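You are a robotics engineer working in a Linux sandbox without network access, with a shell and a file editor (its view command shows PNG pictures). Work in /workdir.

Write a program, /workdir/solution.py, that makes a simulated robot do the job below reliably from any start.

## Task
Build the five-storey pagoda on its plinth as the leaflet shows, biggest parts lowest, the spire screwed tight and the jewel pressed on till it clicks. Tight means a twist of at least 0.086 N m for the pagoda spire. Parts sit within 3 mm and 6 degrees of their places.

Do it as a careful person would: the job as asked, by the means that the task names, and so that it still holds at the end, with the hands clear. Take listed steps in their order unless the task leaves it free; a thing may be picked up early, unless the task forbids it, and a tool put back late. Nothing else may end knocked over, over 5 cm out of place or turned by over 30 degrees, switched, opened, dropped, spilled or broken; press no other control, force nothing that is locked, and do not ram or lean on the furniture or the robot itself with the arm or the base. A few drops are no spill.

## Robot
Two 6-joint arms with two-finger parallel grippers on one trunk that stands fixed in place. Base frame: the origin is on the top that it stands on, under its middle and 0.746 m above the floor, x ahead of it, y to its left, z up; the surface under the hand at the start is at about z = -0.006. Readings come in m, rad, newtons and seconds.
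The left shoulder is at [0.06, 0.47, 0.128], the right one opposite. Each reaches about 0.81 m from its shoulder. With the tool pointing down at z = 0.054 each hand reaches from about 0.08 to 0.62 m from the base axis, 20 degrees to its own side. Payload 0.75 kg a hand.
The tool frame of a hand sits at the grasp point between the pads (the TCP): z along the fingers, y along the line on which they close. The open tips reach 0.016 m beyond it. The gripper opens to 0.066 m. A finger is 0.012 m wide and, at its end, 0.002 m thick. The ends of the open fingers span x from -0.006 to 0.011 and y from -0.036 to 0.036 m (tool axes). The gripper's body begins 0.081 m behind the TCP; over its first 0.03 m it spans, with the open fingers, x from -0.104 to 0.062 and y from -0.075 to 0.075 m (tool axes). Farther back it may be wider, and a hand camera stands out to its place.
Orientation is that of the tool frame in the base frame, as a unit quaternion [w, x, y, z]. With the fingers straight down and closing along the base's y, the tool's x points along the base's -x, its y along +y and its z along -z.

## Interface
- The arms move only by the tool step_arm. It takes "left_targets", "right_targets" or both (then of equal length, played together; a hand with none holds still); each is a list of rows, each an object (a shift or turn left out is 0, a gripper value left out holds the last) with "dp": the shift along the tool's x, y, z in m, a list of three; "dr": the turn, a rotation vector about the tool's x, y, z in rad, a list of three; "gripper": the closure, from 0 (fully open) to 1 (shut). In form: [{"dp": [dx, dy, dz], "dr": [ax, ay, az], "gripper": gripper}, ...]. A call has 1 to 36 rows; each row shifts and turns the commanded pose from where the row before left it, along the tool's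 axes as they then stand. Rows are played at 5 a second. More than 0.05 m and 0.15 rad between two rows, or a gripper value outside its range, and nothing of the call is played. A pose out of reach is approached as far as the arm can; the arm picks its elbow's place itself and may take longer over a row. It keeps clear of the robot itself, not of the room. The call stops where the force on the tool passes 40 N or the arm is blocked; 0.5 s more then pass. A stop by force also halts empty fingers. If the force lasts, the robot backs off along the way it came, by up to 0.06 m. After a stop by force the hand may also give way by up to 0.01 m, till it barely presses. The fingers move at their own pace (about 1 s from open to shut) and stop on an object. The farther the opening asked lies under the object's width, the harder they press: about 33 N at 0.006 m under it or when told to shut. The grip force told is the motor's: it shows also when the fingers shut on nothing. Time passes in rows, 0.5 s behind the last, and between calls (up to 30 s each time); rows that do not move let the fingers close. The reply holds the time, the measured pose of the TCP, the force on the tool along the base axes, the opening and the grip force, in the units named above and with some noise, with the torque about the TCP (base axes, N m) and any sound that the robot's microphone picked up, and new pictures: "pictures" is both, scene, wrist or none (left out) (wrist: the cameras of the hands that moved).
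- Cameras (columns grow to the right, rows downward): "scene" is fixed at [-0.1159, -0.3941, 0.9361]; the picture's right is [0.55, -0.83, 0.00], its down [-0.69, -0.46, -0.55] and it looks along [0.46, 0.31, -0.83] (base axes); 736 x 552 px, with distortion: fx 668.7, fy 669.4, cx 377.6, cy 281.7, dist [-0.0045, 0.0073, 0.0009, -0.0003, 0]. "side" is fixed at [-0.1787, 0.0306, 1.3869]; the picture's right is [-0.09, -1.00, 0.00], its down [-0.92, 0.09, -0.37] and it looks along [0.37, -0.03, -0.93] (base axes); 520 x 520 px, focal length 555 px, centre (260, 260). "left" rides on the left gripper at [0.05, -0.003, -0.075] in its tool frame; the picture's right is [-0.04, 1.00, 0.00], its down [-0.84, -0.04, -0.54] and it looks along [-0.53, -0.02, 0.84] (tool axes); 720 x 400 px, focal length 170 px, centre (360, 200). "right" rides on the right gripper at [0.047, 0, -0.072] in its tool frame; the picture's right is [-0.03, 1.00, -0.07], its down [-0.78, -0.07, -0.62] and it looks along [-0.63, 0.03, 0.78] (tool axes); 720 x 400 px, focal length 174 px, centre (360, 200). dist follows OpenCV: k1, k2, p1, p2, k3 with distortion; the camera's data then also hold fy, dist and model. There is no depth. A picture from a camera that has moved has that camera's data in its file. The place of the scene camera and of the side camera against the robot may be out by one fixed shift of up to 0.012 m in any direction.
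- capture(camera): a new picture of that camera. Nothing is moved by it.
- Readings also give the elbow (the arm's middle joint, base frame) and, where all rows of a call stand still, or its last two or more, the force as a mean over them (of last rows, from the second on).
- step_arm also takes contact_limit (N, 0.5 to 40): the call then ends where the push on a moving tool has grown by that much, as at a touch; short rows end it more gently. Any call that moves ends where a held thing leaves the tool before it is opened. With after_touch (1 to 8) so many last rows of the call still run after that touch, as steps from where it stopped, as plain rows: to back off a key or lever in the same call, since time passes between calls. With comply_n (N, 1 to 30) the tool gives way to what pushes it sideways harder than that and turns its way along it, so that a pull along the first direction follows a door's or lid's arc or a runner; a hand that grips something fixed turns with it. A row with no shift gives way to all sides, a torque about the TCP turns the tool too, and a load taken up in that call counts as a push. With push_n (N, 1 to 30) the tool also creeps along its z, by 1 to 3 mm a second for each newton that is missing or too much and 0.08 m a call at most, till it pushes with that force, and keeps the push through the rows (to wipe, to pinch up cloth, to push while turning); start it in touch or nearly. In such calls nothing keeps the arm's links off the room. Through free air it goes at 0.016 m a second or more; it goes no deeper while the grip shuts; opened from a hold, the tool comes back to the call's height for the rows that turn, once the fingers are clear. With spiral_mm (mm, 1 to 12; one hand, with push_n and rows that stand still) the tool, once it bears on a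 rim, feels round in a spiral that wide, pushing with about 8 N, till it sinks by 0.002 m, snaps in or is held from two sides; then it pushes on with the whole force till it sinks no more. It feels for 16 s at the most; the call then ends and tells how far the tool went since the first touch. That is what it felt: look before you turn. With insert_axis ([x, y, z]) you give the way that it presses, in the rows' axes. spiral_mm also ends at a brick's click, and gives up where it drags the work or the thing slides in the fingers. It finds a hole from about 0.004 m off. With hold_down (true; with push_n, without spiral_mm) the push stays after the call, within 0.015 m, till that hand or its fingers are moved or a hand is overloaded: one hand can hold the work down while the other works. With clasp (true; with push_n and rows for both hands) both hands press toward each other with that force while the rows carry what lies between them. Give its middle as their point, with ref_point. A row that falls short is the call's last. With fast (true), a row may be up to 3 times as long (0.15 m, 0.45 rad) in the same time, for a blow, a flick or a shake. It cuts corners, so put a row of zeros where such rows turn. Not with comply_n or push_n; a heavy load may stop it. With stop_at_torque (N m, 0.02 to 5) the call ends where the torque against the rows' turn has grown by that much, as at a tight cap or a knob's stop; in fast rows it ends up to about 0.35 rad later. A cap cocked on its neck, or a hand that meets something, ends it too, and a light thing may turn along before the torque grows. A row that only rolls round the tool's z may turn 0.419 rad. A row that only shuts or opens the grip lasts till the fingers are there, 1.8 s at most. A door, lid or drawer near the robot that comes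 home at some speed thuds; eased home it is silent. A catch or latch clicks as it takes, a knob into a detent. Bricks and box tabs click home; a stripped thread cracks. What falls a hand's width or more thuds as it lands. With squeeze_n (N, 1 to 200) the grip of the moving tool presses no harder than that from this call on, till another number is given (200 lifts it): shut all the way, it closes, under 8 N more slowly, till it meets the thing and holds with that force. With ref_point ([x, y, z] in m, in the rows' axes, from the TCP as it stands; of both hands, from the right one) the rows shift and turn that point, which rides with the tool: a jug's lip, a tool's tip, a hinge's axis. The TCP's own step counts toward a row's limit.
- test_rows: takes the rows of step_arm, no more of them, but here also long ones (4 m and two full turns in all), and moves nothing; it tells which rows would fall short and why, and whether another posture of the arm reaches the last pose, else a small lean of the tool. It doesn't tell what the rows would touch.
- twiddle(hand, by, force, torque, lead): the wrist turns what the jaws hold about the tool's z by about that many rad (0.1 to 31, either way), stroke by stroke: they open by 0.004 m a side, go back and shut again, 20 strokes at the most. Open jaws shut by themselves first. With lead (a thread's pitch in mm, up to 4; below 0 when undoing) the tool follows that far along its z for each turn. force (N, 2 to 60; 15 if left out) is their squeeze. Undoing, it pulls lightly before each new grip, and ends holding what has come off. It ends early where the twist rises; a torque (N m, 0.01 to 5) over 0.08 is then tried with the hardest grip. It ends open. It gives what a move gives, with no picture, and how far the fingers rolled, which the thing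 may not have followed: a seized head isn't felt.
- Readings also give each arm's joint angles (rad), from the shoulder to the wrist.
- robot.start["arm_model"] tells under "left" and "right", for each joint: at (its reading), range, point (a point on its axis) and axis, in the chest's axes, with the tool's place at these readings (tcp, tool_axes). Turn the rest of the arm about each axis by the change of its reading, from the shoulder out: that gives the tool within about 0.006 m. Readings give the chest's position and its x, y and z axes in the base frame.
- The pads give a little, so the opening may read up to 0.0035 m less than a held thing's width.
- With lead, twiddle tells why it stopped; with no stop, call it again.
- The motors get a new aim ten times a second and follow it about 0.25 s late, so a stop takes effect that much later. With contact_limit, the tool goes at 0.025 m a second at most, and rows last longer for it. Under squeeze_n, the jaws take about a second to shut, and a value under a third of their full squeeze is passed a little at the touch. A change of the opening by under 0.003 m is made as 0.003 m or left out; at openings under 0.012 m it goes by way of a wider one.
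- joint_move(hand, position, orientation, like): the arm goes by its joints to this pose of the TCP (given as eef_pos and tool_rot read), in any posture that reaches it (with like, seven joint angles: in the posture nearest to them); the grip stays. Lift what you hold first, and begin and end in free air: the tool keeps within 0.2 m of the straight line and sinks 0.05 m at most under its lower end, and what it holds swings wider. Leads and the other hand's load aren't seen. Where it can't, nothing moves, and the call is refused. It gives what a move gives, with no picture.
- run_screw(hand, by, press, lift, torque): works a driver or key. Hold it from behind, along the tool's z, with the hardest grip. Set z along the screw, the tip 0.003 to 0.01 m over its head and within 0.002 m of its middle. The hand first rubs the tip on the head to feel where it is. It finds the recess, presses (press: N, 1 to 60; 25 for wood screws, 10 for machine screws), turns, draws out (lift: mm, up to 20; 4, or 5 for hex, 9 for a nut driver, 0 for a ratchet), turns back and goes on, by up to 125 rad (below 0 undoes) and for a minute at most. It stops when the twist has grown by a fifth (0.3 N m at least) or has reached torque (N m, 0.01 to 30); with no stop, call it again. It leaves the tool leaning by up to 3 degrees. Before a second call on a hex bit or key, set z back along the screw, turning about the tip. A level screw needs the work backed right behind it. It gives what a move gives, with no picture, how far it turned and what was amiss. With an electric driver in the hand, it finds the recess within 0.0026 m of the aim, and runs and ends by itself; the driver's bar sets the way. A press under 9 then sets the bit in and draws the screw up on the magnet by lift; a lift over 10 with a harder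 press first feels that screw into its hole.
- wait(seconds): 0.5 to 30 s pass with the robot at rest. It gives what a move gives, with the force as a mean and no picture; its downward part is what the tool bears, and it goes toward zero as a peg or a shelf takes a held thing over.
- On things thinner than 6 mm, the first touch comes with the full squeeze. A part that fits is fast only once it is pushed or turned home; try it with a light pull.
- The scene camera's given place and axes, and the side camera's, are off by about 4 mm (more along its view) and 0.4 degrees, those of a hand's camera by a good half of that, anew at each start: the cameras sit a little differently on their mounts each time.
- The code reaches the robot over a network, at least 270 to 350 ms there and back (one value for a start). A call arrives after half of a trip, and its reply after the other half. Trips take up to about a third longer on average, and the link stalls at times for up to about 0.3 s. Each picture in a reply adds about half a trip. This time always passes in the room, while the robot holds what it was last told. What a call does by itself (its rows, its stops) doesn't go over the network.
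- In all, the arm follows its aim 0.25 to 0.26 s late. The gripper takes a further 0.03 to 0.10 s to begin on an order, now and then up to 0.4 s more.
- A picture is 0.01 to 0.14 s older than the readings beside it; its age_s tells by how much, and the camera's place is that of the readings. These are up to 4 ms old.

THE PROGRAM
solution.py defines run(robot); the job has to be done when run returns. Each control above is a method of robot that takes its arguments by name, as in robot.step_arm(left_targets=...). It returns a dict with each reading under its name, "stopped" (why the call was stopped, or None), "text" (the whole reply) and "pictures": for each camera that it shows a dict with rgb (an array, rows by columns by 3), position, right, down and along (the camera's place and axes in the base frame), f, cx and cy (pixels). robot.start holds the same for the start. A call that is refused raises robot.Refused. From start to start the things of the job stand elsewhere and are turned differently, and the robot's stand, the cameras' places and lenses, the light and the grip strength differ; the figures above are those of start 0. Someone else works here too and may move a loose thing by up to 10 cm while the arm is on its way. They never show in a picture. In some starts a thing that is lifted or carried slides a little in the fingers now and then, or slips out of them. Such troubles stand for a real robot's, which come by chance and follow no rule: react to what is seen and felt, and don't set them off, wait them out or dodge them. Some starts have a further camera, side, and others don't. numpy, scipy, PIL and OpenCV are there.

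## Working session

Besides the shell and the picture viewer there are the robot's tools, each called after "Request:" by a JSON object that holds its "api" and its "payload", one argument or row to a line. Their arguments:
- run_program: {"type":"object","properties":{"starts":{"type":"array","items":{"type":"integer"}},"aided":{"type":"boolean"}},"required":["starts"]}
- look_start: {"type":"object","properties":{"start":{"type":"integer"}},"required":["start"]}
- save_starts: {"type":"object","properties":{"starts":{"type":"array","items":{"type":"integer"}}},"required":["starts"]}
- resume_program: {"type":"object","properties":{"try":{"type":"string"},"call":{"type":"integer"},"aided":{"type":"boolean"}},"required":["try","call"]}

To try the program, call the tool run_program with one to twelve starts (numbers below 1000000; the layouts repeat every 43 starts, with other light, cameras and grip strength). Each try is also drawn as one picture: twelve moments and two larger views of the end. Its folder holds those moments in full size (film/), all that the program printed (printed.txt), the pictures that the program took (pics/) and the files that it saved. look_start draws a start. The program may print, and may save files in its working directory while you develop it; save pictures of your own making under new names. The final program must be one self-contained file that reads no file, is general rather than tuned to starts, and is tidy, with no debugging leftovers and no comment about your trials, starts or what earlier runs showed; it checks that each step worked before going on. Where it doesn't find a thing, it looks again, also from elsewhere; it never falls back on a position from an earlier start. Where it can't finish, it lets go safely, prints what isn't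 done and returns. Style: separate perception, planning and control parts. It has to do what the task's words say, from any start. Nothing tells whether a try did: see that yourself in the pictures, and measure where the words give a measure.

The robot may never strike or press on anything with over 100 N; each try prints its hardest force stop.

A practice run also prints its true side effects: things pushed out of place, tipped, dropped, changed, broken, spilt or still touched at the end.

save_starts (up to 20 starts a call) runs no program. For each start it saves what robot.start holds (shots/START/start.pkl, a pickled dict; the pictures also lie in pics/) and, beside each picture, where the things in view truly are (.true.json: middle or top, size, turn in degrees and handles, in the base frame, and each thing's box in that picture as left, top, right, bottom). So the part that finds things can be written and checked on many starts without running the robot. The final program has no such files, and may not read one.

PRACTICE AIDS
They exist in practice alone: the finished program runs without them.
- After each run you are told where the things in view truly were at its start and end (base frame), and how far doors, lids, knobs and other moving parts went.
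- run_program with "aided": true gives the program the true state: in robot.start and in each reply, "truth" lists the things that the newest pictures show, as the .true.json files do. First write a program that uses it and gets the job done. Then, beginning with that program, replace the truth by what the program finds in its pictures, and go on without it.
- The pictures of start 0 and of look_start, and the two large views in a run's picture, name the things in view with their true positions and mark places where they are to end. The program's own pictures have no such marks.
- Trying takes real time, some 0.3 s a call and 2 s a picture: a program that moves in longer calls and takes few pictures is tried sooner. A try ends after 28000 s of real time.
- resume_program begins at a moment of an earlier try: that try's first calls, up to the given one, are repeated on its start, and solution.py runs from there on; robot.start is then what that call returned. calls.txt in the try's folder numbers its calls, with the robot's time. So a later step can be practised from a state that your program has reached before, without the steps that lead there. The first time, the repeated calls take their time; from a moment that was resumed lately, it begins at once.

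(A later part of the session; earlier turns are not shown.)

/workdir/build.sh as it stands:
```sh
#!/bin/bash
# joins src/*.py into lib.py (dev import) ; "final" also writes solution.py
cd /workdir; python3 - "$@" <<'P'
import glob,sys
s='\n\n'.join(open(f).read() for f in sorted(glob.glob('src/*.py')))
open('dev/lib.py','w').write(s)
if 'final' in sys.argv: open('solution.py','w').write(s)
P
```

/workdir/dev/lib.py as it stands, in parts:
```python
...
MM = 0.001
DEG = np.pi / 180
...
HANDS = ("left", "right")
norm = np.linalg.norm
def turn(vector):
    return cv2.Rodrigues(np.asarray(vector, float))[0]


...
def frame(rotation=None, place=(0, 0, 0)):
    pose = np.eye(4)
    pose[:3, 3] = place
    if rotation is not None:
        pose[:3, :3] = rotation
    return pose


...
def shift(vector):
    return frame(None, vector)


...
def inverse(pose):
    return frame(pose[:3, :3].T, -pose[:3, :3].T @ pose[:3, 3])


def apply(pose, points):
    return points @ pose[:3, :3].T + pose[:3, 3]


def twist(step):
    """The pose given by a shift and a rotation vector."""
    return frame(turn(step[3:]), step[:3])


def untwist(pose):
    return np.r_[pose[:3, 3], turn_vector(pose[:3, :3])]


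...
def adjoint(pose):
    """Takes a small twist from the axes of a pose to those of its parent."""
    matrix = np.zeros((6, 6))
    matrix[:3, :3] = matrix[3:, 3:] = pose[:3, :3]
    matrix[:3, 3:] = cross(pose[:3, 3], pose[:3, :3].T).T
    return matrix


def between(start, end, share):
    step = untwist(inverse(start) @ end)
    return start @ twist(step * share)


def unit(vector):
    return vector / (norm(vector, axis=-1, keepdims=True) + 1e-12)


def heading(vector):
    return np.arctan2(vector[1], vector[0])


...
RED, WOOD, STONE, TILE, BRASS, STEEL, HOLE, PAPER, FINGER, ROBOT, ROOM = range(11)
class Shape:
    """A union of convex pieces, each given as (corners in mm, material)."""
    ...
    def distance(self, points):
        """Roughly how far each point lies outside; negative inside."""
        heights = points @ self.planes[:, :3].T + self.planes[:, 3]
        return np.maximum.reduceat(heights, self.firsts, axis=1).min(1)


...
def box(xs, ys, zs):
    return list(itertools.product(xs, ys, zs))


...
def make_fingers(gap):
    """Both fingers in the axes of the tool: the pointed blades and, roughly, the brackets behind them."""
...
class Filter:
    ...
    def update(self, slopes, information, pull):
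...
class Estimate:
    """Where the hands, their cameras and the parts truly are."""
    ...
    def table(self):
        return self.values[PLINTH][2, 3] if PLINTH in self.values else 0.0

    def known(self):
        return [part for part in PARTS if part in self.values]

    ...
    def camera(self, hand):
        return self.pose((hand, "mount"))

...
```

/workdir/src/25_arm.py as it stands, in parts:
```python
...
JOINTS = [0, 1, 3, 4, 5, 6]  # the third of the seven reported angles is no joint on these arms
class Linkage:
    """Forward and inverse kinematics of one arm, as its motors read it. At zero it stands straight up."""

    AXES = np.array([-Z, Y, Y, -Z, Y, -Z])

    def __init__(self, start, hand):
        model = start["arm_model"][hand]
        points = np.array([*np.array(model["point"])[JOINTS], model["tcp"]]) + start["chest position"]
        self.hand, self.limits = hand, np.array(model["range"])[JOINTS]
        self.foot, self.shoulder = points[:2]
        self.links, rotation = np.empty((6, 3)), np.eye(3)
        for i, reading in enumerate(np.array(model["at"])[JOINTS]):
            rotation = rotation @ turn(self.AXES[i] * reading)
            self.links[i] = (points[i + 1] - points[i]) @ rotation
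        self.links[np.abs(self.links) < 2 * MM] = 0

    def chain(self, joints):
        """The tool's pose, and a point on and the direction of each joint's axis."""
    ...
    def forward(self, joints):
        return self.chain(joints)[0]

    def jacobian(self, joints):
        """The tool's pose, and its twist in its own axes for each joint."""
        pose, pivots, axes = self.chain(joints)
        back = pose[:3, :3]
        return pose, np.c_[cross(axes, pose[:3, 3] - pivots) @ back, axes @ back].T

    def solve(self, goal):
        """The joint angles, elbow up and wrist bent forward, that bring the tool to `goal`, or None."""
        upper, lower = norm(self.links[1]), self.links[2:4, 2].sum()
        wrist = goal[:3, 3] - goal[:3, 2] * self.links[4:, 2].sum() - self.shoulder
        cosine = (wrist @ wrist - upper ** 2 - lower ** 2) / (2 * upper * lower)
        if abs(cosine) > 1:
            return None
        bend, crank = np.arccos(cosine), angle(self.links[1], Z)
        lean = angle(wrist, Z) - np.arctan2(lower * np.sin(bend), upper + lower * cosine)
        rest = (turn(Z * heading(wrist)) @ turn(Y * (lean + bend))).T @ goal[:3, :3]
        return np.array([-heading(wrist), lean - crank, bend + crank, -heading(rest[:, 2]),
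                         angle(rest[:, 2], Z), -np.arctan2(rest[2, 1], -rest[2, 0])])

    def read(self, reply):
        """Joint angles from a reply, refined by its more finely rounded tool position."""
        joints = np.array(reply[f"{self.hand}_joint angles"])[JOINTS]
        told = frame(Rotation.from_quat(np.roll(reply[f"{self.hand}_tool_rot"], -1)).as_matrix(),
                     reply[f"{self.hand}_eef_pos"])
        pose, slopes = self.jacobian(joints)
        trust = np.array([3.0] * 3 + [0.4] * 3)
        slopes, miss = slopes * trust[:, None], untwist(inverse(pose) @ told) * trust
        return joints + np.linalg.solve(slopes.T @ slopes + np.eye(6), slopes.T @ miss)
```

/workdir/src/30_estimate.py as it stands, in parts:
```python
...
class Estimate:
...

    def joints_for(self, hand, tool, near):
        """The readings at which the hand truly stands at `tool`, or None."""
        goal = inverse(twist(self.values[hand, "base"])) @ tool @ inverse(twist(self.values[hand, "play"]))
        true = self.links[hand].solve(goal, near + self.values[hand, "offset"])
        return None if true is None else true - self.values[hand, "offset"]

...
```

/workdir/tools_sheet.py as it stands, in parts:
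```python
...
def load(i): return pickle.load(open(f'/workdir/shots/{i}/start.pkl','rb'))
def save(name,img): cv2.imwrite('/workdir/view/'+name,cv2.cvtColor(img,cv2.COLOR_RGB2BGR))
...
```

```bash
cd /workdir && python3 - <<'P'
s=open('src/25_arm.py').read()
s=s.replace("AXES = np.array([-Z, Y, Y, -Z, Y, -Z])","AXES = np.array([Z, Y, Y, Z, Y, Z])")
s=s.replace("        self.foot, self.shoulder = points[:2]\n","        self.signs = np.where(self.AXES[:, 2], np.sign(model[\"axis\"][0][2]), 1)  # the arms count mirror-wise\n        self.foot, self.shoulder = points[:2]\n")
s=s.replace('enumerate(np.array(model["at"])[JOINTS])','enumerate(np.array(model["at"])[JOINTS] * self.signs)').replace('''_joint angles"])[JOINTS]''','''_joint angles"])[JOINTS] * self.signs''')
s=s.replace("[-heading(wrist), lean - crank, bend + crank, -heading(rest[:, 2]),","[heading(wrist), lean - crank, bend + crank, heading(rest[:, 2]),").replace("-np.arctan2(rest[2, 1]","np.arctan2(rest[2, 1]")
open('src/25_arm.py','w').write(s)
s=open('src/30_estimate.py').read()
s=s.replace("def joints_for(self, hand, tool, near):","def joints_for(self, hand, tool):").replace('solve(goal, near + self.values[hand, "offset"])','solve(goal)')
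open('src/30_estimate.py','w').write(s)
P
./build.sh; python3 -c "
import sys; sys.path.insert(0,'dev')
from du import *
for d in ('005_start0','007_start1','007_start10'):
  Lg=pickle.load(open(f'runs/{d}/log.pkl','rb'))
  for h in HANDS:
    L=Linkage(Lg[0][1],h); e=[]
    for t,s in Lg:
        q=np.array(s[h+'_joint angles'])[JOINTS]*L.signs; e.append(np.r_[untwist(inverse(L.forward(q))@frame(Rotation.from_quat(np.roll(s[h+'_tool_rot'],-1)).as_matrix(),s[h+'_eef_pos']))*1000,np.abs(L.solve(L.forward(q))-q).max()])
    print(np.mean(e,0),np.std(e,0))
print(Lg[5][1]['text'])
"
```

```text
[-0.09  0.15  0.18 -0.82 -0.43 -0.16  0.  ] [0.24 0.23 0.17 0.66 0.72 0.83 0.  ]
[-0.19 -0.02 -0.    0.28 -1.03  0.84  0.  ] [0.27 0.25 0.31 1.23 1.36 0.92 0.  ]
[ 0.13 -0.07 -0.17  0.88 -1.26 -1.31  0.  ] [0.17 0.16 0.22 0.44 0.77 0.96 0.  ]
[ 0.07 -0.08 -0.04  0.03 -0.82  1.07  0.  ] [0.27 0.29 0.25 0.98 1.02 0.96 0.  ]
[-0.55  0.   -0.16 -0.86 -1.42 -1.28  0.  ] [0.21 0.21 0.24 1.17 0.79 0.47 0.  ]
[-0.24 -0.18 -0.14  0.41 -0.77  0.03  0.  ] [0.24 0.24 0.23 1.12 1.11 1.04 0.  ]
time_s: 15.2
left_eef_pos: [0.3291, 0.3995, 0.2489]
left_tool_rot: [-0.002, -0.001, 1.0, -0.003]
left_ft_force: [2.9, -1.2, 1.3]
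left_mean force: [2.89, -1.08, 1.12]
left_wrist_torque: [0.01, 0.0, 0.02]
left_finger_gap: 0.066
left_grip_force: 0.0
left_joint angles: [0.25, -0.265, 0.0, 1.785, 0.009, 1.625, 0.251]
left_elbow: [0.0389, 0.4751, 0.4329]
right_eef_pos: [0.3656, -0.2104, 0.1572]
right_tool_rot: [0.04, 0.303, 0.952, -0.022]
right_ft_force: [2.4, 2.6, 0.5]
right_mean force: [1.55, 1.67, -0.64]
right_wrist_torque: [-0.02, 0.03, -0.04]
right_finger_gap: 0.0393
right_grip_force: 0.1
right_joint angles: [0.749, 0.159, 0.0, 1.609, -0.093, 1.374, 1.382]
right_elbow: [0.1379, -0.3978, 0.415]
right joints allow a turn about the tool's z of: [1.571, -4.363]
chest position: [-0.0003, 0.0, 0.128]
chest axes: [[1.0, 0.0, 0.0], [0.0, 1.0, 0.0], [0.0, 0.0, 1.0]]
```

```bash
cd /workdir && cat > src/50_control.py <<'P'
# ======================================================================================================
# Control
# ======================================================================================================

class Arm:
    """Drives one arm. Rows move a commanded pose, which each joint follows only across a band of slack."""

    HALF_SLACK = np.array([4, 11, 5, 2, 5, 5]) * 1e-3
    JITTER = np.array([1.5, 2, 2, 2.5, 2.5, 2.5]) * 1e-3

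    def __init__(self, robot, estimate, hand):
        self.robot, self.estimate, self.hand = robot, estimate, hand
        self.link = estimate.links[hand]
        self.command = self.joints
        self.slack = np.c_[np.zeros(6), self.HALF_SLACK]  # each band's middle and half width
        self.slack_cov = np.tile(np.diag([0.01, 0.002]) ** 2, (6, 1, 1))

    @property
    def joints(self):
        return self.estimate.joints[self.hand]

    @property
    def tool(self):
        return self.estimate.tool(self.hand)

    @property
    def gap(self):
        return self.estimate.gaps[self.hand]

    def call(self, rows, **options):
        reply = self.robot.step_arm(**{f"{self.hand}_targets": rows}, **options)
        self.estimate.read(reply)
        reply["cut short"] = bool(reply["stopped"]) or "out of reach" in reply["text"]
        if reply["cut short"]:
            self.anchor()
        return reply

    def anchor(self):
        """After a call that was cut short, the command stands about where the arm does."""
        self.command, self.slack[:, 0] = self.joints, 0
        self.slack_cov[:, 0, 0] = 0.01 ** 2

    def play(self, aims, **options):
        """Commands a list of joint angles, one for each row."""
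        poses = [self.link.forward(aim) for aim in (self.command, *aims)]
        steps = [untwist(inverse(before) @ after) for before, after in zip(poses, poses[1:])]
        rows = [{"dp": step[:3].tolist(), "dr": step[3:].tolist()} for step in steps]
        self.command = aims[-1]
        for first in range(0, len(rows), 36):
            reply = self.call(rows[first:first + 36], **options)
            if reply["cut short"]:
                break
        return reply

    def aim(self, target, ways):
        """The command that brings each joint to its target when it comes from the given way (-1, 0 or 1)."""
        return target - self.slack[:, 0] + ways * self.slack[:, 1]

    def learn(self, before, ways):
        """Updates the bands from where a free move has come to rest."""
        moved = self.joints - before
        ways = np.where(ways != 0, ways, np.sign(moved) * (np.abs(moved) > 0.0015))
        self.slack_cov += np.diag([0.008, 0.002]) ** 2 * min(1, moved @ moved + 0.003)
        for i in np.flatnonzero(ways):
            slope = np.array([1, -ways[i]])
            gain = self.slack_cov[i] @ slope / (slope @ self.slack_cov[i] @ slope + self.JITTER[i] ** 2)
            self.slack[i] += gain * (self.joints[i] - self.command[i] - slope @ self.slack[i])
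            self.slack_cov[i] -= np.outer(gain, slope @ self.slack_cov[i])
        self.slack[:, 1] = np.clip(self.slack[:, 1], 0.3 * self.HALF_SLACK, 2 * self.HALF_SLACK)
        self.command, self.slack[:, 0] = self.command + self.slack[:, 0], 0

    def follow(self, path, pace, free=True, **options):
        """Goes through a list of joint angles at about `pace` metres a row, easing in and out."""
        before = self.joints
        path = np.array([before, *path])
        marks = np.r_[0, np.cumsum(norm(np.diff(path, axis=0) * JOINT_LEVERS, axis=1) + 1e-9)]
        shares = np.linspace(0, 1, int(marks[-1] / pace) + 3)[1:]
        reached = marks[-1] * (shares - 0.1 * np.sin(2 * np.pi * shares))
        targets = np.array([np.interp(reached, marks, column) for column in path.T]).T
        changes = np.diff(np.vstack([before, targets]), axis=0)
        ways = np.sign(changes) * (np.ptp(path, axis=0) > 0.0015)
        reply = self.play(list(self.aim(targets, ways)), **options)
        if free and not reply["cut short"]:
            self.learn(before, ways[-1])
        return reply

    def glide(self, goal, pace, **options):
        """Takes the tool along a straight line, as far as the arm reaches."""
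        start = self.tool
        count = int(norm(untwist(inverse(start) @ goal) * TWIST_LEVERS) / 0.01) + 1
        path = (self.estimate.joints_for(self.hand, between(start, goal, (i + 1) / count)) for i in range(count))
        return self.follow(list(itertools.takewhile(lambda joints: joints is not None, path)) or [self.joints],
                           pace, **options)

    def miss(self, goal, carried):
        """How far a frame that rides on the tool is from where the goal would put it, along the base axes."""
        now = self.tool @ carried
        return adjoint(frame(now[:3, :3])) @ untwist(inverse(now) @ goal @ carried)

    def nudge(self, goal, carried, leeway, free=True):
        """One small correction. Each joint that moves lands a little off, so only those move that pay."""
        before, miss = self.joints, self.miss(goal, carried) / leeway
        slopes = (adjoint(frame((self.tool @ carried)[:3, :3]) @ inverse(carried))
                  @ self.link.jacobian(before)[1] / leeway[:, None])
        options = []
        for used in map(np.array, itertools.product((0, 1), repeat=6)):
            chosen = slopes * used
            change = np.linalg.solve(chosen.T @ chosen + 30 * np.eye(6), chosen.T @ miss)
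            options.append((np.sum((miss - chosen @ change) ** 2) + np.sum((chosen * self.JITTER) ** 2) / 2, change))
        change = min(options[1:], key=lambda option: option[0])[1]
        aim = self.aim(before + change, np.sign(change))
        reply = self.play([0.3 * self.command + 0.7 * aim, aim])
        if free and not reply["cut short"]:
            self.learn(before, np.sign(change))
        return reply

    def settle(self, goal, leeway, carried=np.eye(4), tries=8):
        """Corrects until a frame that rides on the tool is within `leeway` (a twist in base axes)."""
        for _ in range(tries):
            if norm(self.miss(goal, carried) / leeway) < 1:
                return True
            self.nudge(goal, carried, leeway)
        return norm(self.miss(goal, carried) / leeway) < 1

    def open_to(self, gap, **options):
        return self.call([{"gripper": float(np.clip(1 - gap / FULL_GAP, 0, 1))}], **options)
P
cat > src/40_plan.py <<'P'
# ======================================================================================================
# Planning: clearances, routes and grips
# ======================================================================================================

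FULL_GAP = 0.066
JOINT_LEVERS = np.array([0.5, 0.5, 0.45, 0.3, 0.3, 0.25])  # turn a joint's angle into a length of way
TWIST_LEVERS = np.array([1, 1, 1, 0.15, 0.15, 0.15])
TIP_CORNERS = np.array([[-0.001, 0, 0.0165], [0.009, 0, 0.0165]])
PALM = Shape([(box((-45, 64), (-79, 79), (-150, -78)), ROBOT), (box((-125, -45), (-45, 45), (-160, -76)), ROBOT)])


def leeway(side_mm, up_mm, tilt_deg, yaw_deg):
    return np.array([side_mm * MM, side_mm * MM, up_mm * MM, tilt_deg * DEG, tilt_deg * DEG, yaw_deg * DEG])


def pointing(yaw, tilt=0.0):
    """The tool's axes with the fingers down, then tilted toward the heading `yaw`, away from the camera."""
    return turn(Z * yaw) @ turn(Y * (np.pi - tilt))


@functools.lru_cache(maxsize=64)
def skin(shape):
    """Points all over a shape."""
    spacing = np.clip(shape.radius / 10, 0.004, 0.02)
    points = [np.linspace(a, b, int(norm(b - a) / spacing) + 2) for a, b, _ in shape.edges]
    lines = [np.arange(low, high, 1.5 * spacing) for low, high in zip(shape.points.min(0), shape.points.max(0))]
    grid = np.array(box(*lines))
    return np.vstack([*points, grid[np.abs(shape.distance(grid) + spacing / 2) < spacing / 2]])


class Surroundings:
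    """What one arm has to keep clear of, as a cloud of points over the table."""

    def __init__(self, estimate, hand, but=()):
        self.estimate, self.hand, self.link = estimate, hand, estimate.links[hand]
        other = HANDS[hand == "left"]
        elbow, _, wrist, _ = estimate.links[other].chain(estimate.joints[other])[1][2:]
        things = [*estimate.fixtures, (PALM, estimate.tool(other)), (make_fingers(FULL_GAP), estimate.tool(other))]
        things += [(part.bulk, estimate.pose(part) @ estimate.sized) for part in estimate.known()
                   if part not in but and estimate.holders.get(part) != hand]
        self.cloud = np.vstack([apply(pose, skin(shape)) for shape, pose in things] + [np.linspace(elbow, wrist, 20)])

    def reach(self, tool):
        """Joint angles for a pose of the tool, well inside the arm's range, or None."""
        joints = self.estimate.joints_for(self.hand, tool)
        low = np.maximum(self.link.limits[:, 0] + 0.1, [-2.2, -1.3, 0.5, -2.4, 0.25, -9])
        high = np.minimum(self.link.limits[:, 1] - 0.1, [2.2, 9, 2.8, 2.4, 9, 9])
        return joints if joints is not None and ((joints > low) & (joints < high)).all() else None

    def clearance(self, joints, gap, load=None):
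        """The least distance to anything of the arm, its fingers and a load, given as (part, pose in the hand)."""
        estimate = self.estimate
        tool, pivots, _ = self.link.chain(joints + estimate.values[self.hand, "offset"])
        tool = twist(estimate.values[self.hand, "base"]) @ tool
        bodies = [(PALM, tool), (make_fingers(round(gap, 3)), tool)]
        if load:
            bodies.append((load[0].bulk, tool @ load[1] @ estimate.sized))
        least = min(0.04, apply(tool, PALM.points)[:, 2].min() - estimate.table - 0.008)
        for shape, pose in bodies:
            near = self.cloud[norm(self.cloud - apply(pose, shape.middle), axis=1) < shape.radius + 0.04]
            if len(near):
                least = min(least, shape.distance(apply(np.linalg.inv(pose), near)).min())
        for first, last in (pivots[2], pivots[4]), (pivots[4], apply(tool, -0.14 * Z)):
            near = self.cloud[self.cloud[:, 2] > min(first[2], last[2]) - 0.08] - first
            along = np.clip(near @ unit(last - first), 0, norm(last - first))
            least = norm(near - along[:, None] * unit(last - first), axis=1).min(initial=least + 0.04) - 0.04
        return least

    def route(self, goal, gap, load=None):
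        """Joint angles to pass on the way to `goal`: the shortest clear way of a few, else the clearest."""
        start = self.estimate.joints[self.hand]
        ends = self.clearance(start, gap, load), self.clearance(goal, gap, load)
        paths = [np.array([start, *out, *back[::-1], goal])
                 for out in self.escapes(start) for back in self.escapes(goal)]
        best = -np.inf, None
        for path in sorted(paths, key=lambda path: norm(np.diff(path, axis=0) * JOINT_LEVERS, axis=1).sum()):
            marks = np.r_[0, np.cumsum(norm(np.diff(path, axis=0) * JOINT_LEVERS, axis=1) + 1e-9)]
            spare = np.inf
            for gone in np.arange(0.01, marks[-1], 0.02):
                wanted = min(0.025, ends[0] + 0.1 * gone - 0.003, ends[1] + 0.1 * (marks[-1] - gone) - 0.003)
                joints = np.array([np.interp(gone, marks, column) for column in path.T])
                lowest = self.link.forward(joints)[2, 3] - self.estimate.table - 0.04
                over_table = lowest + max(0, 0.06 - 0.5 * min(gone, marks[-1] - gone)) - (0.04 if load else 0)
                spare = min(spare, self.clearance(joints, gap, load) - wanted, over_table)
                if spare < best[0]:
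                    break
            best = max(best, (spare, path[1:]), key=lambda entry: entry[0])
            if spare > 0:
                break
        return best[1] if best[0] > -0.015 else None

    def escapes(self, joints):
        """Ways out of a posture: none, straight up, and up and then back toward the shoulder."""
        tool, ways = self.estimate.tool(self.hand, joints), [[]]
        inward = unit((self.link.shoulder - tool[:3, 3]) * [1, 1, 0])
        for up, back in itertools.product((0.02, 0.06, 0.12, 0.2, 0.3), (0, 0.06, 0.15, -0.1)):
            way = [self.reach(shift(Z * min(up, 0.04)) @ tool), self.reach(shift(Z * up + inward * back) @ tool)]
            if way[1] is not None:
                ways.append([stop for stop in way if stop is not None])
        return ways
P
./build.sh; cat > dev/rig.py <<'P'
import sys,os,pickle,time; sys.path[:0]=['/workdir/dev']
from du import *
class Proxy:
    "counts calls, keeps truth"
    def __init__(s,robot): s.r=robot; s.start=robot.start; s.Refused=robot.Refused; s.n=0; s.T={t['name']:t for t in robot.start.get('truth',[])}; s.f=open('trace.txt','a')
    def __getstate__(s): return dict(n=s.n,T=s.T)
    def __setstate__(s,d): s.__dict__.update(d)
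    def __getattr__(s,k):
        if k.startswith('_') or k=='r': raise AttributeError(k)
        def f(**kw):
            r=getattr(s.r,k)(**kw); s.n+=1; s.T.update({t['name']:t for t in r.get('truth',[])}); s.last=r
            ex={a:b for a,b in r.items() if not a.startswith(('left_','right_','chest')) and 'joints allow' not in a and a not in ('text','truth','pictures','time_s') and b is not None}
            h=kw.get('hand') or ('left' if 'left_targets' in kw else 'right')
            print(s.n,k,h[0],{a:b for a,b in kw.items() if 'targets' not in a},*[r.get(h+x) for x in ('_eef_pos','_ft_force','_wrist_torque','_finger_gap','_grip_force')],ex,file=s.f,flush=True); s.ex=ex
            return r
        return f
def keep(name,px,*obj): pickle.dump((px,obj),open(name+'.ck','wb')); print('CK',name,px.n)
def restore(path,robot):
    px,obj=pickle.load(open('/workdir/runs/'+path+'.ck','rb')); n,T=px.n,px.T; px.__init__(robot); px.n=n; px.T={**T,**px.T}; return (px,*obj)
P
cat > solution.py <<'P'
import sys; sys.path.insert(0,'/workdir/dev')
from rig import *
def run(robot):
    px=Proxy(robot); E=Estimate(robot.start); A=Arm(px,E,'right'); rng=np.random.default_rng(0); log=[]
    for k in range(8):
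        r,az=rng.uniform(.35,.5),rng.uniform(.3,1.2); goal=frame(pointing(az+rng.uniform(-.6,.6),rng.uniform(0,.5)),[.06+r*np.cos(az),-.47+r*np.sin(az),rng.uniform(.15,.25)])
        if goal[0,3]>.4: goal[0,3]=.4
        A.follow([E.joints_for('right',goal)],0.02); lw=leeway(.5,1,.5,.7); o=[]
        for i in range(7):
            m=A.miss(goal,np.eye(4)); o.append('%.1f/%.1f'%(norm(m[:2])/MM,m[2]/MM)+('*' if norm(m/lw)<1 else '')); q=A.joints; c=A.command.copy()
            if norm(m/lw)<1: goal=shift(-Z*.002)@goal
            A.nudge(goal,np.eye(4),lw)
        print(*o,A.slack[:,1]*1000)
P
```

```text
(no output)
```

Request:
{"api": "run_program", "payload": {
  "starts": [0]
}}

```text
start 0: the program ran to its end; ended at 106 s after 64 calls; force stops 0; side effects: none; picture: runs/008_start0/film.png
truly, at the start (base frame, m): pagoda plinth middle [0.313, -0.065, 0.008], turned -89.0 degrees; biggest pagoda storey middle [0.258, -0.268, 0.028], turned -180.0 degrees; biggest pagoda roof middle [0.491, 0.251, 0.011], turned -149.0 degrees; big pagoda storey middle [0.357, -0.465, 0.022], turned -5.0 degrees; big pagoda roof middle [0.453, 0.077, 0.011], turned 79.0 degrees; medium pagoda storey middle [0.229, -0.181, 0.025], turned -161.0 degrees; medium pagoda roof middle [0.328, 0.123, 0.011], turned 92.0 degrees; small pagoda storey middle [0.302, -0.363, 0.025], turned -31.0 degrees; small pagoda roof middle [0.342, 0.278, 0.011], turned -4.0 degrees; smallest pagoda storey middle [0.322, -0.23, 0.026], turned -98.0 degrees; smallest pagoda roof middle [0.398, -0.247, 0.01], turned 67.0 degrees; pagoda spire middle [0.41, -0.352, 0.009], turned -177.0 degrees; spire jewel middle [0.208, -0.38, 0.01], turned 172.0 degrees; storey board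 middle [0.319, -0.31, 0.001], turned -99.0 degrees; roof board middle [0.404, 0.175, -0.002], turned -103.0 degrees
truly, at the end (base frame, m): pagoda plinth middle [0.313, -0.065, 0.008], turned -89.0 degrees; biggest pagoda storey middle [0.258, -0.268, 0.028], turned -180.0 degrees; biggest pagoda roof middle [0.491, 0.251, 0.011], turned -149.0 degrees; big pagoda storey middle [0.357, -0.465, 0.022], turned -5.0 degrees; big pagoda roof middle [0.453, 0.077, 0.011], turned 79.0 degrees; medium pagoda storey middle [0.229, -0.181, 0.025], turned -161.0 degrees; medium pagoda roof middle [0.328, 0.123, 0.011], turned 92.0 degrees; small pagoda storey middle [0.302, -0.363, 0.025], turned -31.0 degrees; small pagoda roof middle [0.342, 0.278, 0.011], turned -4.0 degrees; smallest pagoda storey middle [0.322, -0.23, 0.026], turned -98.0 degrees; smallest pagoda roof middle [0.398, -0.247, 0.01], turned 67.0 degrees; pagoda spire middle [0.41, -0.352, 0.009], turned -177.0 degrees; spire jewel middle [0.208, -0.38, 0.01], turned 172.0 degrees; storey board middle [0.319, -0.31, 0.001], turned -99.0 degrees; pagoda leaflet middle [0.607, -0.155, 0.126], turned -102.0 degrees; roof board middle [0.404, 0.175, -0.002], turned -103.0 degrees
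0.5/4.9 1.4/0.3 1.4/-1.1 0.4/-0.9 0.8/-0.5 0.4/2.2 0.1/2.0 [3.8  8.23 4.99 1.66 2.33 2.24]
1.9/-2.0 1.1/0.1 0.7/1.5 0.6/1.5 0.7/1.4 0.6/1.2 0.3/0.9 [ 2.27 10.08  4.44  2.41  1.5   1.5 ]
0.9/-0.2 0.9/0.2 0.8/0.8 0.5/-0.1 0.4/-0.2 0.9/0.8 0.2/-0.1* [ 3.48 10.21  5.14  1.96  1.5   1.5 ]
1.8/-0.6 0.6/-0.3 0.9/-0.3 0.5/-0.3 0.5/-0.3 0.5/-0.3 0.5/-0.2 [ 3.78 10.5   5.4   3.05  3.17  1.56]
1.1/1.5 0.8/1.7 0.2/-0.2* 0.9/-0.7 0.3/-0.4* 0.1/-1.0 0.7/0.1 [3.15 8.18 5.01 1.07 2.28 1.58]
1.3/3.3 1.6/-1.8 0.8/0.1 0.9/0.5 0.1/0.3* 0.3/0.3* 0.7/-1.3 [4.52 9.28 4.15 0.95 1.5  1.5 ]
0.7/3.1 0.5/2.2 0.3/-1.0 0.6/-0.8 1.1/-0.1 0.2/-0.2* 1.3/-1.0 [4.37 9.52 2.47 0.71 1.51 1.5 ]
1.5/-2.2 1.4/1.4 1.7/1.3 0.3/0.6 0.4/0.6 0.4/0.6 0.4/0.6 [4.32 9.5  4.32 0.98 1.5  3.35]
```

```bash
cd /workdir && cat > solution.py <<'P'
import sys; sys.path.insert(0,'/workdir/dev')
from rig import *
def run(robot):
    px=Proxy(robot); E=Estimate(robot.start); A=Arm(px,E,'right'); log=[]
    goal=frame(pointing(.9,.4),[.33,-.12,.22]); A.follow([E.joints_for('right',goal)],0.02)
    def go(d,n):
        c=A.command; A.play([c+d*(i+1)/n for i in range(n)]); log.append(np.r_[A.command,A.joints,n])
    for n in (1,6):
        for k in range(30): go(np.ones(6)*0.001,n)
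        for k in range(10): go(np.ones(6)*0.00002,n)
        for k in range(35): go(-np.ones(6)*0.001,n)
    for k in range(15): go(np.ones(6)*0.004,1)
    for k in range(15): go(-np.ones(6)*0.004,3)
    np.save('log.npy',log)
P
cat > dev/t10.py <<'P'
from du import *
L=np.load(sys.argv[1]); ims=[]
for j in range(6):
    im=np.zeros((330,760,3),np.uint8); c=L[:,j]; q=L[:,6+j]; m=c[0]+0.02
    for y in range(-40,41,10): im[int(165-y*4)]=40
    for v,col in ((c-m,(90,90,255)),(q-m,(0,255,0)),(q-c,(255,80,80))): cv2.polylines(im,[np.c_[np.arange(len(L))*4.2,165-v*4000].astype(np.int32)],False,col)
    ims.append(im)
save('sheet.png',grid(ims,2))
P
```

```text
(no output)
```

Request:
{"api": "run_program", "payload": {
  "starts": [0]
}}

```text
start 0: the program ran to its end; ended at 270 s after 181 calls; force stops 0; side effects: none; picture: runs/009_start0/film.png
truly, at the start (base frame, m): pagoda plinth middle [0.313, -0.065, 0.008], turned -89.0 degrees; biggest pagoda storey middle [0.258, -0.268, 0.028], turned -180.0 degrees; biggest pagoda roof middle [0.491, 0.251, 0.011], turned -149.0 degrees; big pagoda storey middle [0.357, -0.465, 0.022], turned -5.0 degrees; big pagoda roof middle [0.453, 0.077, 0.011], turned 79.0 degrees; medium pagoda storey middle [0.229, -0.181, 0.025], turned -161.0 degrees; medium pagoda roof middle [0.328, 0.123, 0.011], turned 92.0 degrees; small pagoda storey middle [0.302, -0.363, 0.025], turned -31.0 degrees; small pagoda roof middle [0.342, 0.278, 0.011], turned -4.0 degrees; smallest pagoda storey middle [0.322, -0.23, 0.026], turned -98.0 degrees; smallest pagoda roof middle [0.398, -0.247, 0.01], turned 67.0 degrees; pagoda spire middle [0.41, -0.352, 0.009], turned -177.0 degrees; spire jewel middle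 [0.208, -0.38, 0.01], turned 172.0 degrees; storey board middle [0.319, -0.31, 0.001], turned -99.0 degrees; roof board middle [0.404, 0.175, -0.002], turned -103.0 degrees
truly, at the end (base frame, m): pagoda plinth middle [0.313, -0.065, 0.008], turned -89.0 degrees; biggest pagoda storey middle [0.258, -0.268, 0.028], turned -180.0 degrees; biggest pagoda roof middle [0.491, 0.251, 0.011], turned -149.0 degrees; big pagoda storey middle [0.357, -0.465, 0.022], turned -5.0 degrees; big pagoda roof middle [0.453, 0.077, 0.011], turned 79.0 degrees; medium pagoda storey middle [0.229, -0.181, 0.025], turned -161.0 degrees; medium pagoda roof middle [0.328, 0.123, 0.011], turned 92.0 degrees; small pagoda storey middle [0.302, -0.363, 0.025], turned -31.0 degrees; small pagoda roof middle [0.342, 0.278, 0.011], turned -4.0 degrees; smallest pagoda storey middle [0.322, -0.23, 0.026], turned -98.0 degrees; smallest pagoda roof middle [0.398, -0.247, 0.01], turned 67.0 degrees; pagoda spire middle [0.41, -0.352, 0.009], turned -177.0 degrees; spire jewel middle [0.208, -0.38, 0.01], turned 172.0 degrees; storey board middle [0.319, -0.31, 0.001], turned -99.0 degrees; pagoda leaflet middle [0.607, -0.155, 0.126], turned -102.0 degrees; roof board middle [0.404, 0.175, -0.002], turned -103.0 degrees
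```

```bash
cd /workdir && python3 dev/t10.py runs/009_start0/log.npy
```

```text
(no output)
```

View /workdir/view/sheet.png

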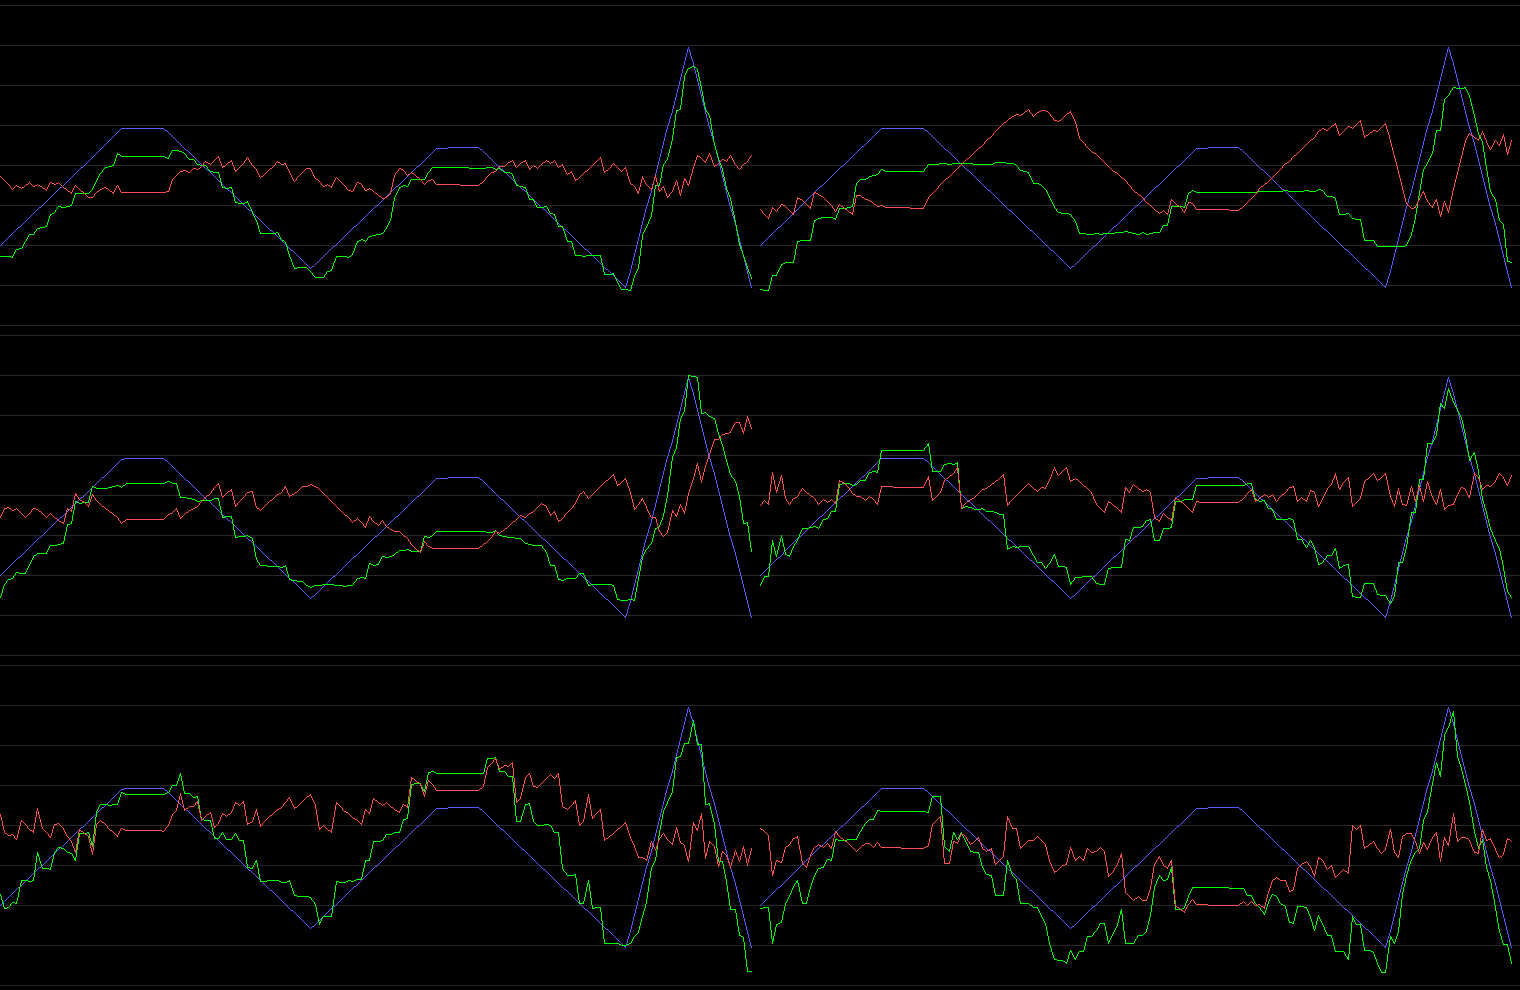

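```bash
cd /workdir && cat > solution.py <<'P'
import sys; sys.path.insert(0,'/workdir/dev')
from rig import *
def run(robot):
    px=Proxy(robot); E=Estimate(robot.start); A=Arm(px,E,'right'); log=[]
    goal=frame(pointing(.9,.4),[.33,-.12,.22]); A.follow([E.joints_for('right',goal)],0.02)
    def test(name,rows,**k):
        d=[]
        for i in range(12):
            a=A.tool; A.call(rows,**k); d.append(untwist(inverse(a)@A.tool)*1000)
        print(name,np.mean(d[2:],0),np.std(d[2:],0))
    for mm,n in ((.02,30),(.09,10),(.09,1),(.3,1),(.9,1),(3,1)): test(f'dp {mm}x{n}',[{'dp':[0,mm*MM,0]}]*n)
    for mr,n in ((.09,20),(.5,1),(2,1)): test(f'dr {mr}x{n}',[{'dr':[0,0,mr*MM]}]*n)
    test('dp .9 +still',[{'dp':[0,.9*MM,0]},{},{}])
    test('dp .9 contact',[{'dp':[0,.9*MM,0]}],contact_limit=30)
    test('there and back',[{'dp':[0,.9*MM,0]},{'dp':[0,-.9*MM,0]}])
P
python3 -c "
import sys; sys.path.insert(0,'dev')
from du import *
L=np.load('runs/009_start0/log.npy'); K=Linkage(load(0),'right'); e=np.array([untwist(inverse(K.forward(l[:6]))@K.forward(l[6:12]))*1000 for l in L])
for k in (1,2,4,8): print(k,np.vstack([e[a+k:b]-e[a:b-k] for a,b in ((0,30),(62,75),(138,150))]).std(0))
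print(e[::12].round(1).T)"
```

```text
1 [0.65 0.51 0.69 2.08 3.89 1.89]
2 [0.88 0.66 0.92 2.33 4.96 2.54]
4 [1.   0.7  0.93 2.79 5.02 3.15]
8 [1.15 0.77 0.88 2.73 5.01 3.66]
[[ -2.3  -3.   -1.3  -3.2  -0.3   1.5   3.   -2.1  -3.2  -3.6  -0.2   1.5   0.9  -4.    1.1]
 [ -1.8  -1.9  -2.6  -2.4  -0.7  -0.3   0.3  -3.4  -1.3  -2.3  -0.1   0.5  -0.1  -1.3   0.4]
 [ -6.4  -5.9  -4.   -6.3  -0.4   5.5   5.7  -2.4  -7.6  -8.5  -4.5   1.9   3.9  -6.2   4.5]
 [  3.    0.8   1.6  -0.9   3.2   1.6  -4.1   4.3   3.8   2.3  -0.   -0.4  -2.4   1.2  -1.1]
 [-14.2 -18.3  -9.1 -18.4  -0.5  13.8  19.9  -6.4 -16.3 -16.1   1.4  14.5   6.2 -22.7   4.8]
 [  1.1  -3.2  -0.    1.6  -3.3  -1.4  -5.9  -6.4 -10.5 -16.  -20.3 -13.7  -2.8  -2.4  -3. ]]
```

Request:
{"api": "run_program", "payload": {
  "starts": [0]
}}

```text
start 0: the program ran to its end; ended at 296 s after 145 calls; force stops 0; side effects: none; picture: runs/010_start0/film.png
truly, at the start (base frame, m): pagoda plinth middle [0.313, -0.065, 0.008], turned -89.0 degrees; biggest pagoda storey middle [0.258, -0.268, 0.028], turned -180.0 degrees; biggest pagoda roof middle [0.491, 0.251, 0.011], turned -149.0 degrees; big pagoda storey middle [0.357, -0.465, 0.022], turned -5.0 degrees; big pagoda roof middle [0.453, 0.077, 0.011], turned 79.0 degrees; medium pagoda storey middle [0.229, -0.181, 0.025], turned -161.0 degrees; medium pagoda roof middle [0.328, 0.123, 0.011], turned 92.0 degrees; small pagoda storey middle [0.302, -0.363, 0.025], turned -31.0 degrees; small pagoda roof middle [0.342, 0.278, 0.011], turned -4.0 degrees; smallest pagoda storey middle [0.322, -0.23, 0.026], turned -98.0 degrees; smallest pagoda roof middle [0.398, -0.247, 0.01], turned 67.0 degrees; pagoda spire middle [0.41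, -0.352, 0.009], turned -177.0 degrees; spire jewel middle [0.208, -0.38, 0.01], turned 172.0 degrees; storey board middle [0.319, -0.31, 0.001], turned -99.0 degrees; roof board middle [0.404, 0.175, -0.002], turned -103.0 degrees
truly, at the end (base frame, m): pagoda plinth middle [0.313, -0.065, 0.008], turned -89.0 degrees; biggest pagoda storey middle [0.258, -0.268, 0.028], turned -180.0 degrees; biggest pagoda roof middle [0.491, 0.251, 0.011], turned -149.0 degrees; big pagoda storey middle [0.357, -0.465, 0.022], turned -5.0 degrees; big pagoda roof middle [0.453, 0.077, 0.011], turned 79.0 degrees; medium pagoda storey middle [0.229, -0.181, 0.025], turned -161.0 degrees; medium pagoda roof middle [0.328, 0.123, 0.011], turned 92.0 degrees; small pagoda storey middle [0.302, -0.363, 0.025], turned -31.0 degrees; small pagoda roof middle [0.342, 0.278, 0.011], turned -4.0 degrees; smallest pagoda storey middle [0.322, -0.23, 0.026], turned -98.0 degrees; smallest pagoda roof middle [0.398, -0.247, 0.01], turned 67.0 degrees; pagoda spire middle [0.41, -0.352, 0.009], turned -177.0 degrees; storey board middle [0.319, -0.31, 0.001], turned -99.0 degrees; roof board middle [0.404, 0.175, -0.002], turned -103.0 degrees; pagoda leaflet middle [0.607, -0.155, 0.126], turned -102.0 degrees
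dp 0.02x30 [-0.02  0.    0.02 -0.01 -0.11 -0.01] [0.05 0.01 0.03 0.02 0.35 0.01]
dp 0.09x10 [ 0.04  1.05  0.    0.14 -0.   -0.03] [0.14 0.37 0.11 0.55 0.52 0.74]
dp 0.09x1 [0.03 0.13 0.08 0.05 0.18 0.04] [0.04 0.37 0.24 0.13 0.48 0.58]
dp 0.3x1 [ 0.01  0.39 -0.01 -0.1  -0.05  0.02] [0.03 0.6  0.03 0.34 0.12 0.46]
dp 0.9x1 [ 0.06  0.83  0.06 -0.07  0.11  0.14] [0.04 0.47 0.21 0.44 0.38 1.28]
dp 3x1 [ 0.09  3.05 -0.1   0.01 -0.12 -0.08] [0.39 0.37 0.42 0.33 1.16 1.08]
dr 0.09x20 [-0.04 -0.04 -0.01 -0.13 -0.05  3.59] [0.09 0.35 0.07 2.75 0.66 3.83]
dr 0.5x1 [-0.    0.02  0.01  0.41 -0.09  0.91] [0.07 0.2  0.08 0.97 0.31 2.98]
dr 2x1 [-0.   -0.   -0.   -0.01 -0.01  1.4 ] [0.07 0.18 0.03 0.83 0.34 2.84]
dp .9 +still [ 0.03  0.8  -0.01  0.07  0.02  0.46] [0.33 0.41 0.38 0.57 0.88 1.31]
dp .9 contact [-0.11  1.04 -0.04 -0.1  -0.15 -0.08] [0.4  0.36 0.45 0.91 1.11 0.61]
there and back [ 0.01  0.07 -0.    0.02 -0.04  0.14] [0.05 0.21 0.03 0.03 0.11 0.48]
```

```bash
cd /workdir
python3 - <<'P'
s=open('/workdir/src/50_control.py').read()
a=s.index("    HALF_SLACK ="); b=s.index("    def __init__")
s=s[:a]+'''    HALF_SLACK = np.array([3.2, 10, 4.5, 1.5, 2, 2]) * 1e-3
    SHIFT_SCATTER, TURN_SCATTER = 0.3 * MM, 3e-3  # of where a call lands; the second only if its rows turn

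'''+s[b:]
a=s.index("        self.command = self.joints\n"); b=s.index("    @property")
s=s[:a]+'''        self.command = self.link.forward(self.joints)
        self.slack = self.HALF_SLACK.copy()
        self.slack_cov = np.array([np.diag([0.01, 0.25 * half]) ** 2 for half in self.slack])  # middle, half width
        self.random = np.random.default_rng(0)

'''+s[b:]
a=s.index("        self.command, self.slack[:, 0] = self.joints, 0"); b=s.index("    def follow(")
s=s[:a]+'''        self.command = self.link.forward(self.joints)
        self.slack_cov[:, 0, 0] = 0.01 ** 2

    def lead(self):
        """How far the command is ahead of each joint, and the joints' answer to a twist of the tool."""
        pose, slopes = self.link.jacobian(self.joints)
        answer = np.linalg.inv(slopes)
        return answer @ untwist(inverse(pose) @ self.command), answer

    def play(self, poses, free=True, **options):
        """Commands a list of poses, one for each row. A move through free air teaches the slack."""
        before, rows = self.joints, []
        for pose in poses:
            step = untwist(inverse(self.command) @ pose).round(4)
            self.command = self.command @ twist(step)
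            rows.append({"dp": step[:3].tolist(), "dr": step[3:].tolist()})
        for first in range(0, len(rows), 36):
            reply = self.call(rows[first:first + 36], **options)
            if reply["cut short"]:
                return reply
        if free:
            self.learn(self.joints - before, free, any(any(row["dr"]) for row in rows))
        return reply

    def learn(self, moved, ways, turned):
        """A joint that was dragged has come to rest at the trailing edge of its band."""
        lead, answer = self.lead()
        if ways is True:
            ways = np.where(np.abs(moved) > 0.0012, np.sign(moved), np.sign(lead) * (np.abs(lead) > self.slack))
        scatter = (answer ** 2 @ np.repeat([self.SHIFT_SCATTER, self.TURN_SCATTER * turned], 3) ** 2) + 0.0005 ** 2
        self.slack_cov += np.diag([0.004, 0.001]) ** 2 * min(1, moved @ moved + 0.01)
        middles = np.zeros(6)
        for i in np.flatnonzero(ways):
            slope = np.array([-1, ways[i]])
            gain = self.slack_cov[i] @ slope / (slope @ self.slack_cov[i] @ slope + scatter[i])
            middles[i], growth = gain * (lead[i] - ways[i] * self.slack[i])
            self.slack[i] = np.clip(self.slack[i] + growth, 0.3 * self.HALF_SLACK[i], 2 * self.HALF_SLACK[i])
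            self.slack_cov[i] -= np.outer(gain, slope @ self.slack_cov[i])
        self.command = self.command @ twist(np.linalg.solve(answer, middles))

'''+s[b:]
a=s.index("        reply = self.play(list(self.aim("); b=s.index("    def glide(")
s=s[:a]+'''        return self.play([self.link.forward(aim) for aim in targets + ways * self.slack],
                         free and tuple(ways[-1]), **options)

'''+s[b:]
a=s.index("    def nudge("); b=s.index("    def open_to")
s=s[:a]+'''    def nudge(self, goal, carried, leeway, free=True):
        """One small shift without a turn: the one that the slack model expects to land nearest to the goal."""
        lead, answer = self.lead()
        miss = self.miss(goal, carried) / leeway
        slopes = (adjoint(frame((self.tool @ carried)[:3, :3]) @ inverse(carried)) @ np.linalg.inv(answer)
                  / leeway[:, None])
        scatter = np.vstack([np.eye(3), -np.eye(3)]) * 1.7 * self.SHIFT_SCATTER
        best = np.zeros((1, 3))
        for width in 0.008, 0.003, 0.001, 0.0004:
            steps = (best + width * self.random.normal(size=(1500 // len(best), *best.shape))).reshape(-1, 3)
            leads = lead + (steps[:, None] + scatter) @ answer[:, :3].T
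            left = miss - (leads - np.clip(leads, -self.slack, self.slack)) @ slopes.T
            best = steps[np.argsort((left ** 2).mean((1, 2)) + 200 * (steps ** 2).sum(1))[:15]]
        return self.play([self.command @ shift(best[0] * share) for share in (0.6, 1)], free)

    def settle(self, goal, leeway, carried=np.eye(4), tries=8):
        """Corrects until a frame that rides on the tool is within `leeway` (a twist in base axes)."""
        for _ in range(tries):
            miss = self.miss(goal, carried) / leeway
            if max(norm(miss[:3]), norm(miss[3:])) < 1:
                return True
            if norm(miss[3:]) < 1:
                self.nudge(goal, carried, leeway)
            else:
                self.glide(goal, 0.005)
        return False

'''+s[b:]
open('/workdir/src/50_control.py','w').write(s)
P
./build.sh; cat > solution.py <<'P'
import sys; sys.path.insert(0,'/workdir/dev')
from rig import *
def run(robot):
    px=Proxy(robot); E=Estimate(robot.start); A=Arm(px,E,'right'); rng=np.random.default_rng(0); log=[]
    for k in range(8):
        r,az=rng.uniform(.35,.5),rng.uniform(.3,1.2); goal=frame(pointing(az+rng.uniform(-.6,.6),rng.uniform(0,.7)),[.06+r*np.cos(az),-.47+r*np.sin(az),rng.uniform(.15,.25)])
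        if goal[0,3]>.4: goal[0,3]=.4
        A.follow([E.joints_for('right',shift(Z*.02)@goal),E.joints_for('right',goal)],0.02); lw=leeway(.4,1.5,.7,.8); o=[]
        for i in range(8):
            m=A.miss(goal,np.eye(4)); o.append('%.1f/%.1f/%.1f'%(norm(m[:2])/MM,m[2]/MM,norm(m[3:])/DEG))
            if i>2: goal=shift(-Z*.002)@goal
            A.nudge(goal,np.eye(4),lw)
        print(*o,A.slack*1000)
P
```

```text
(no output)
```

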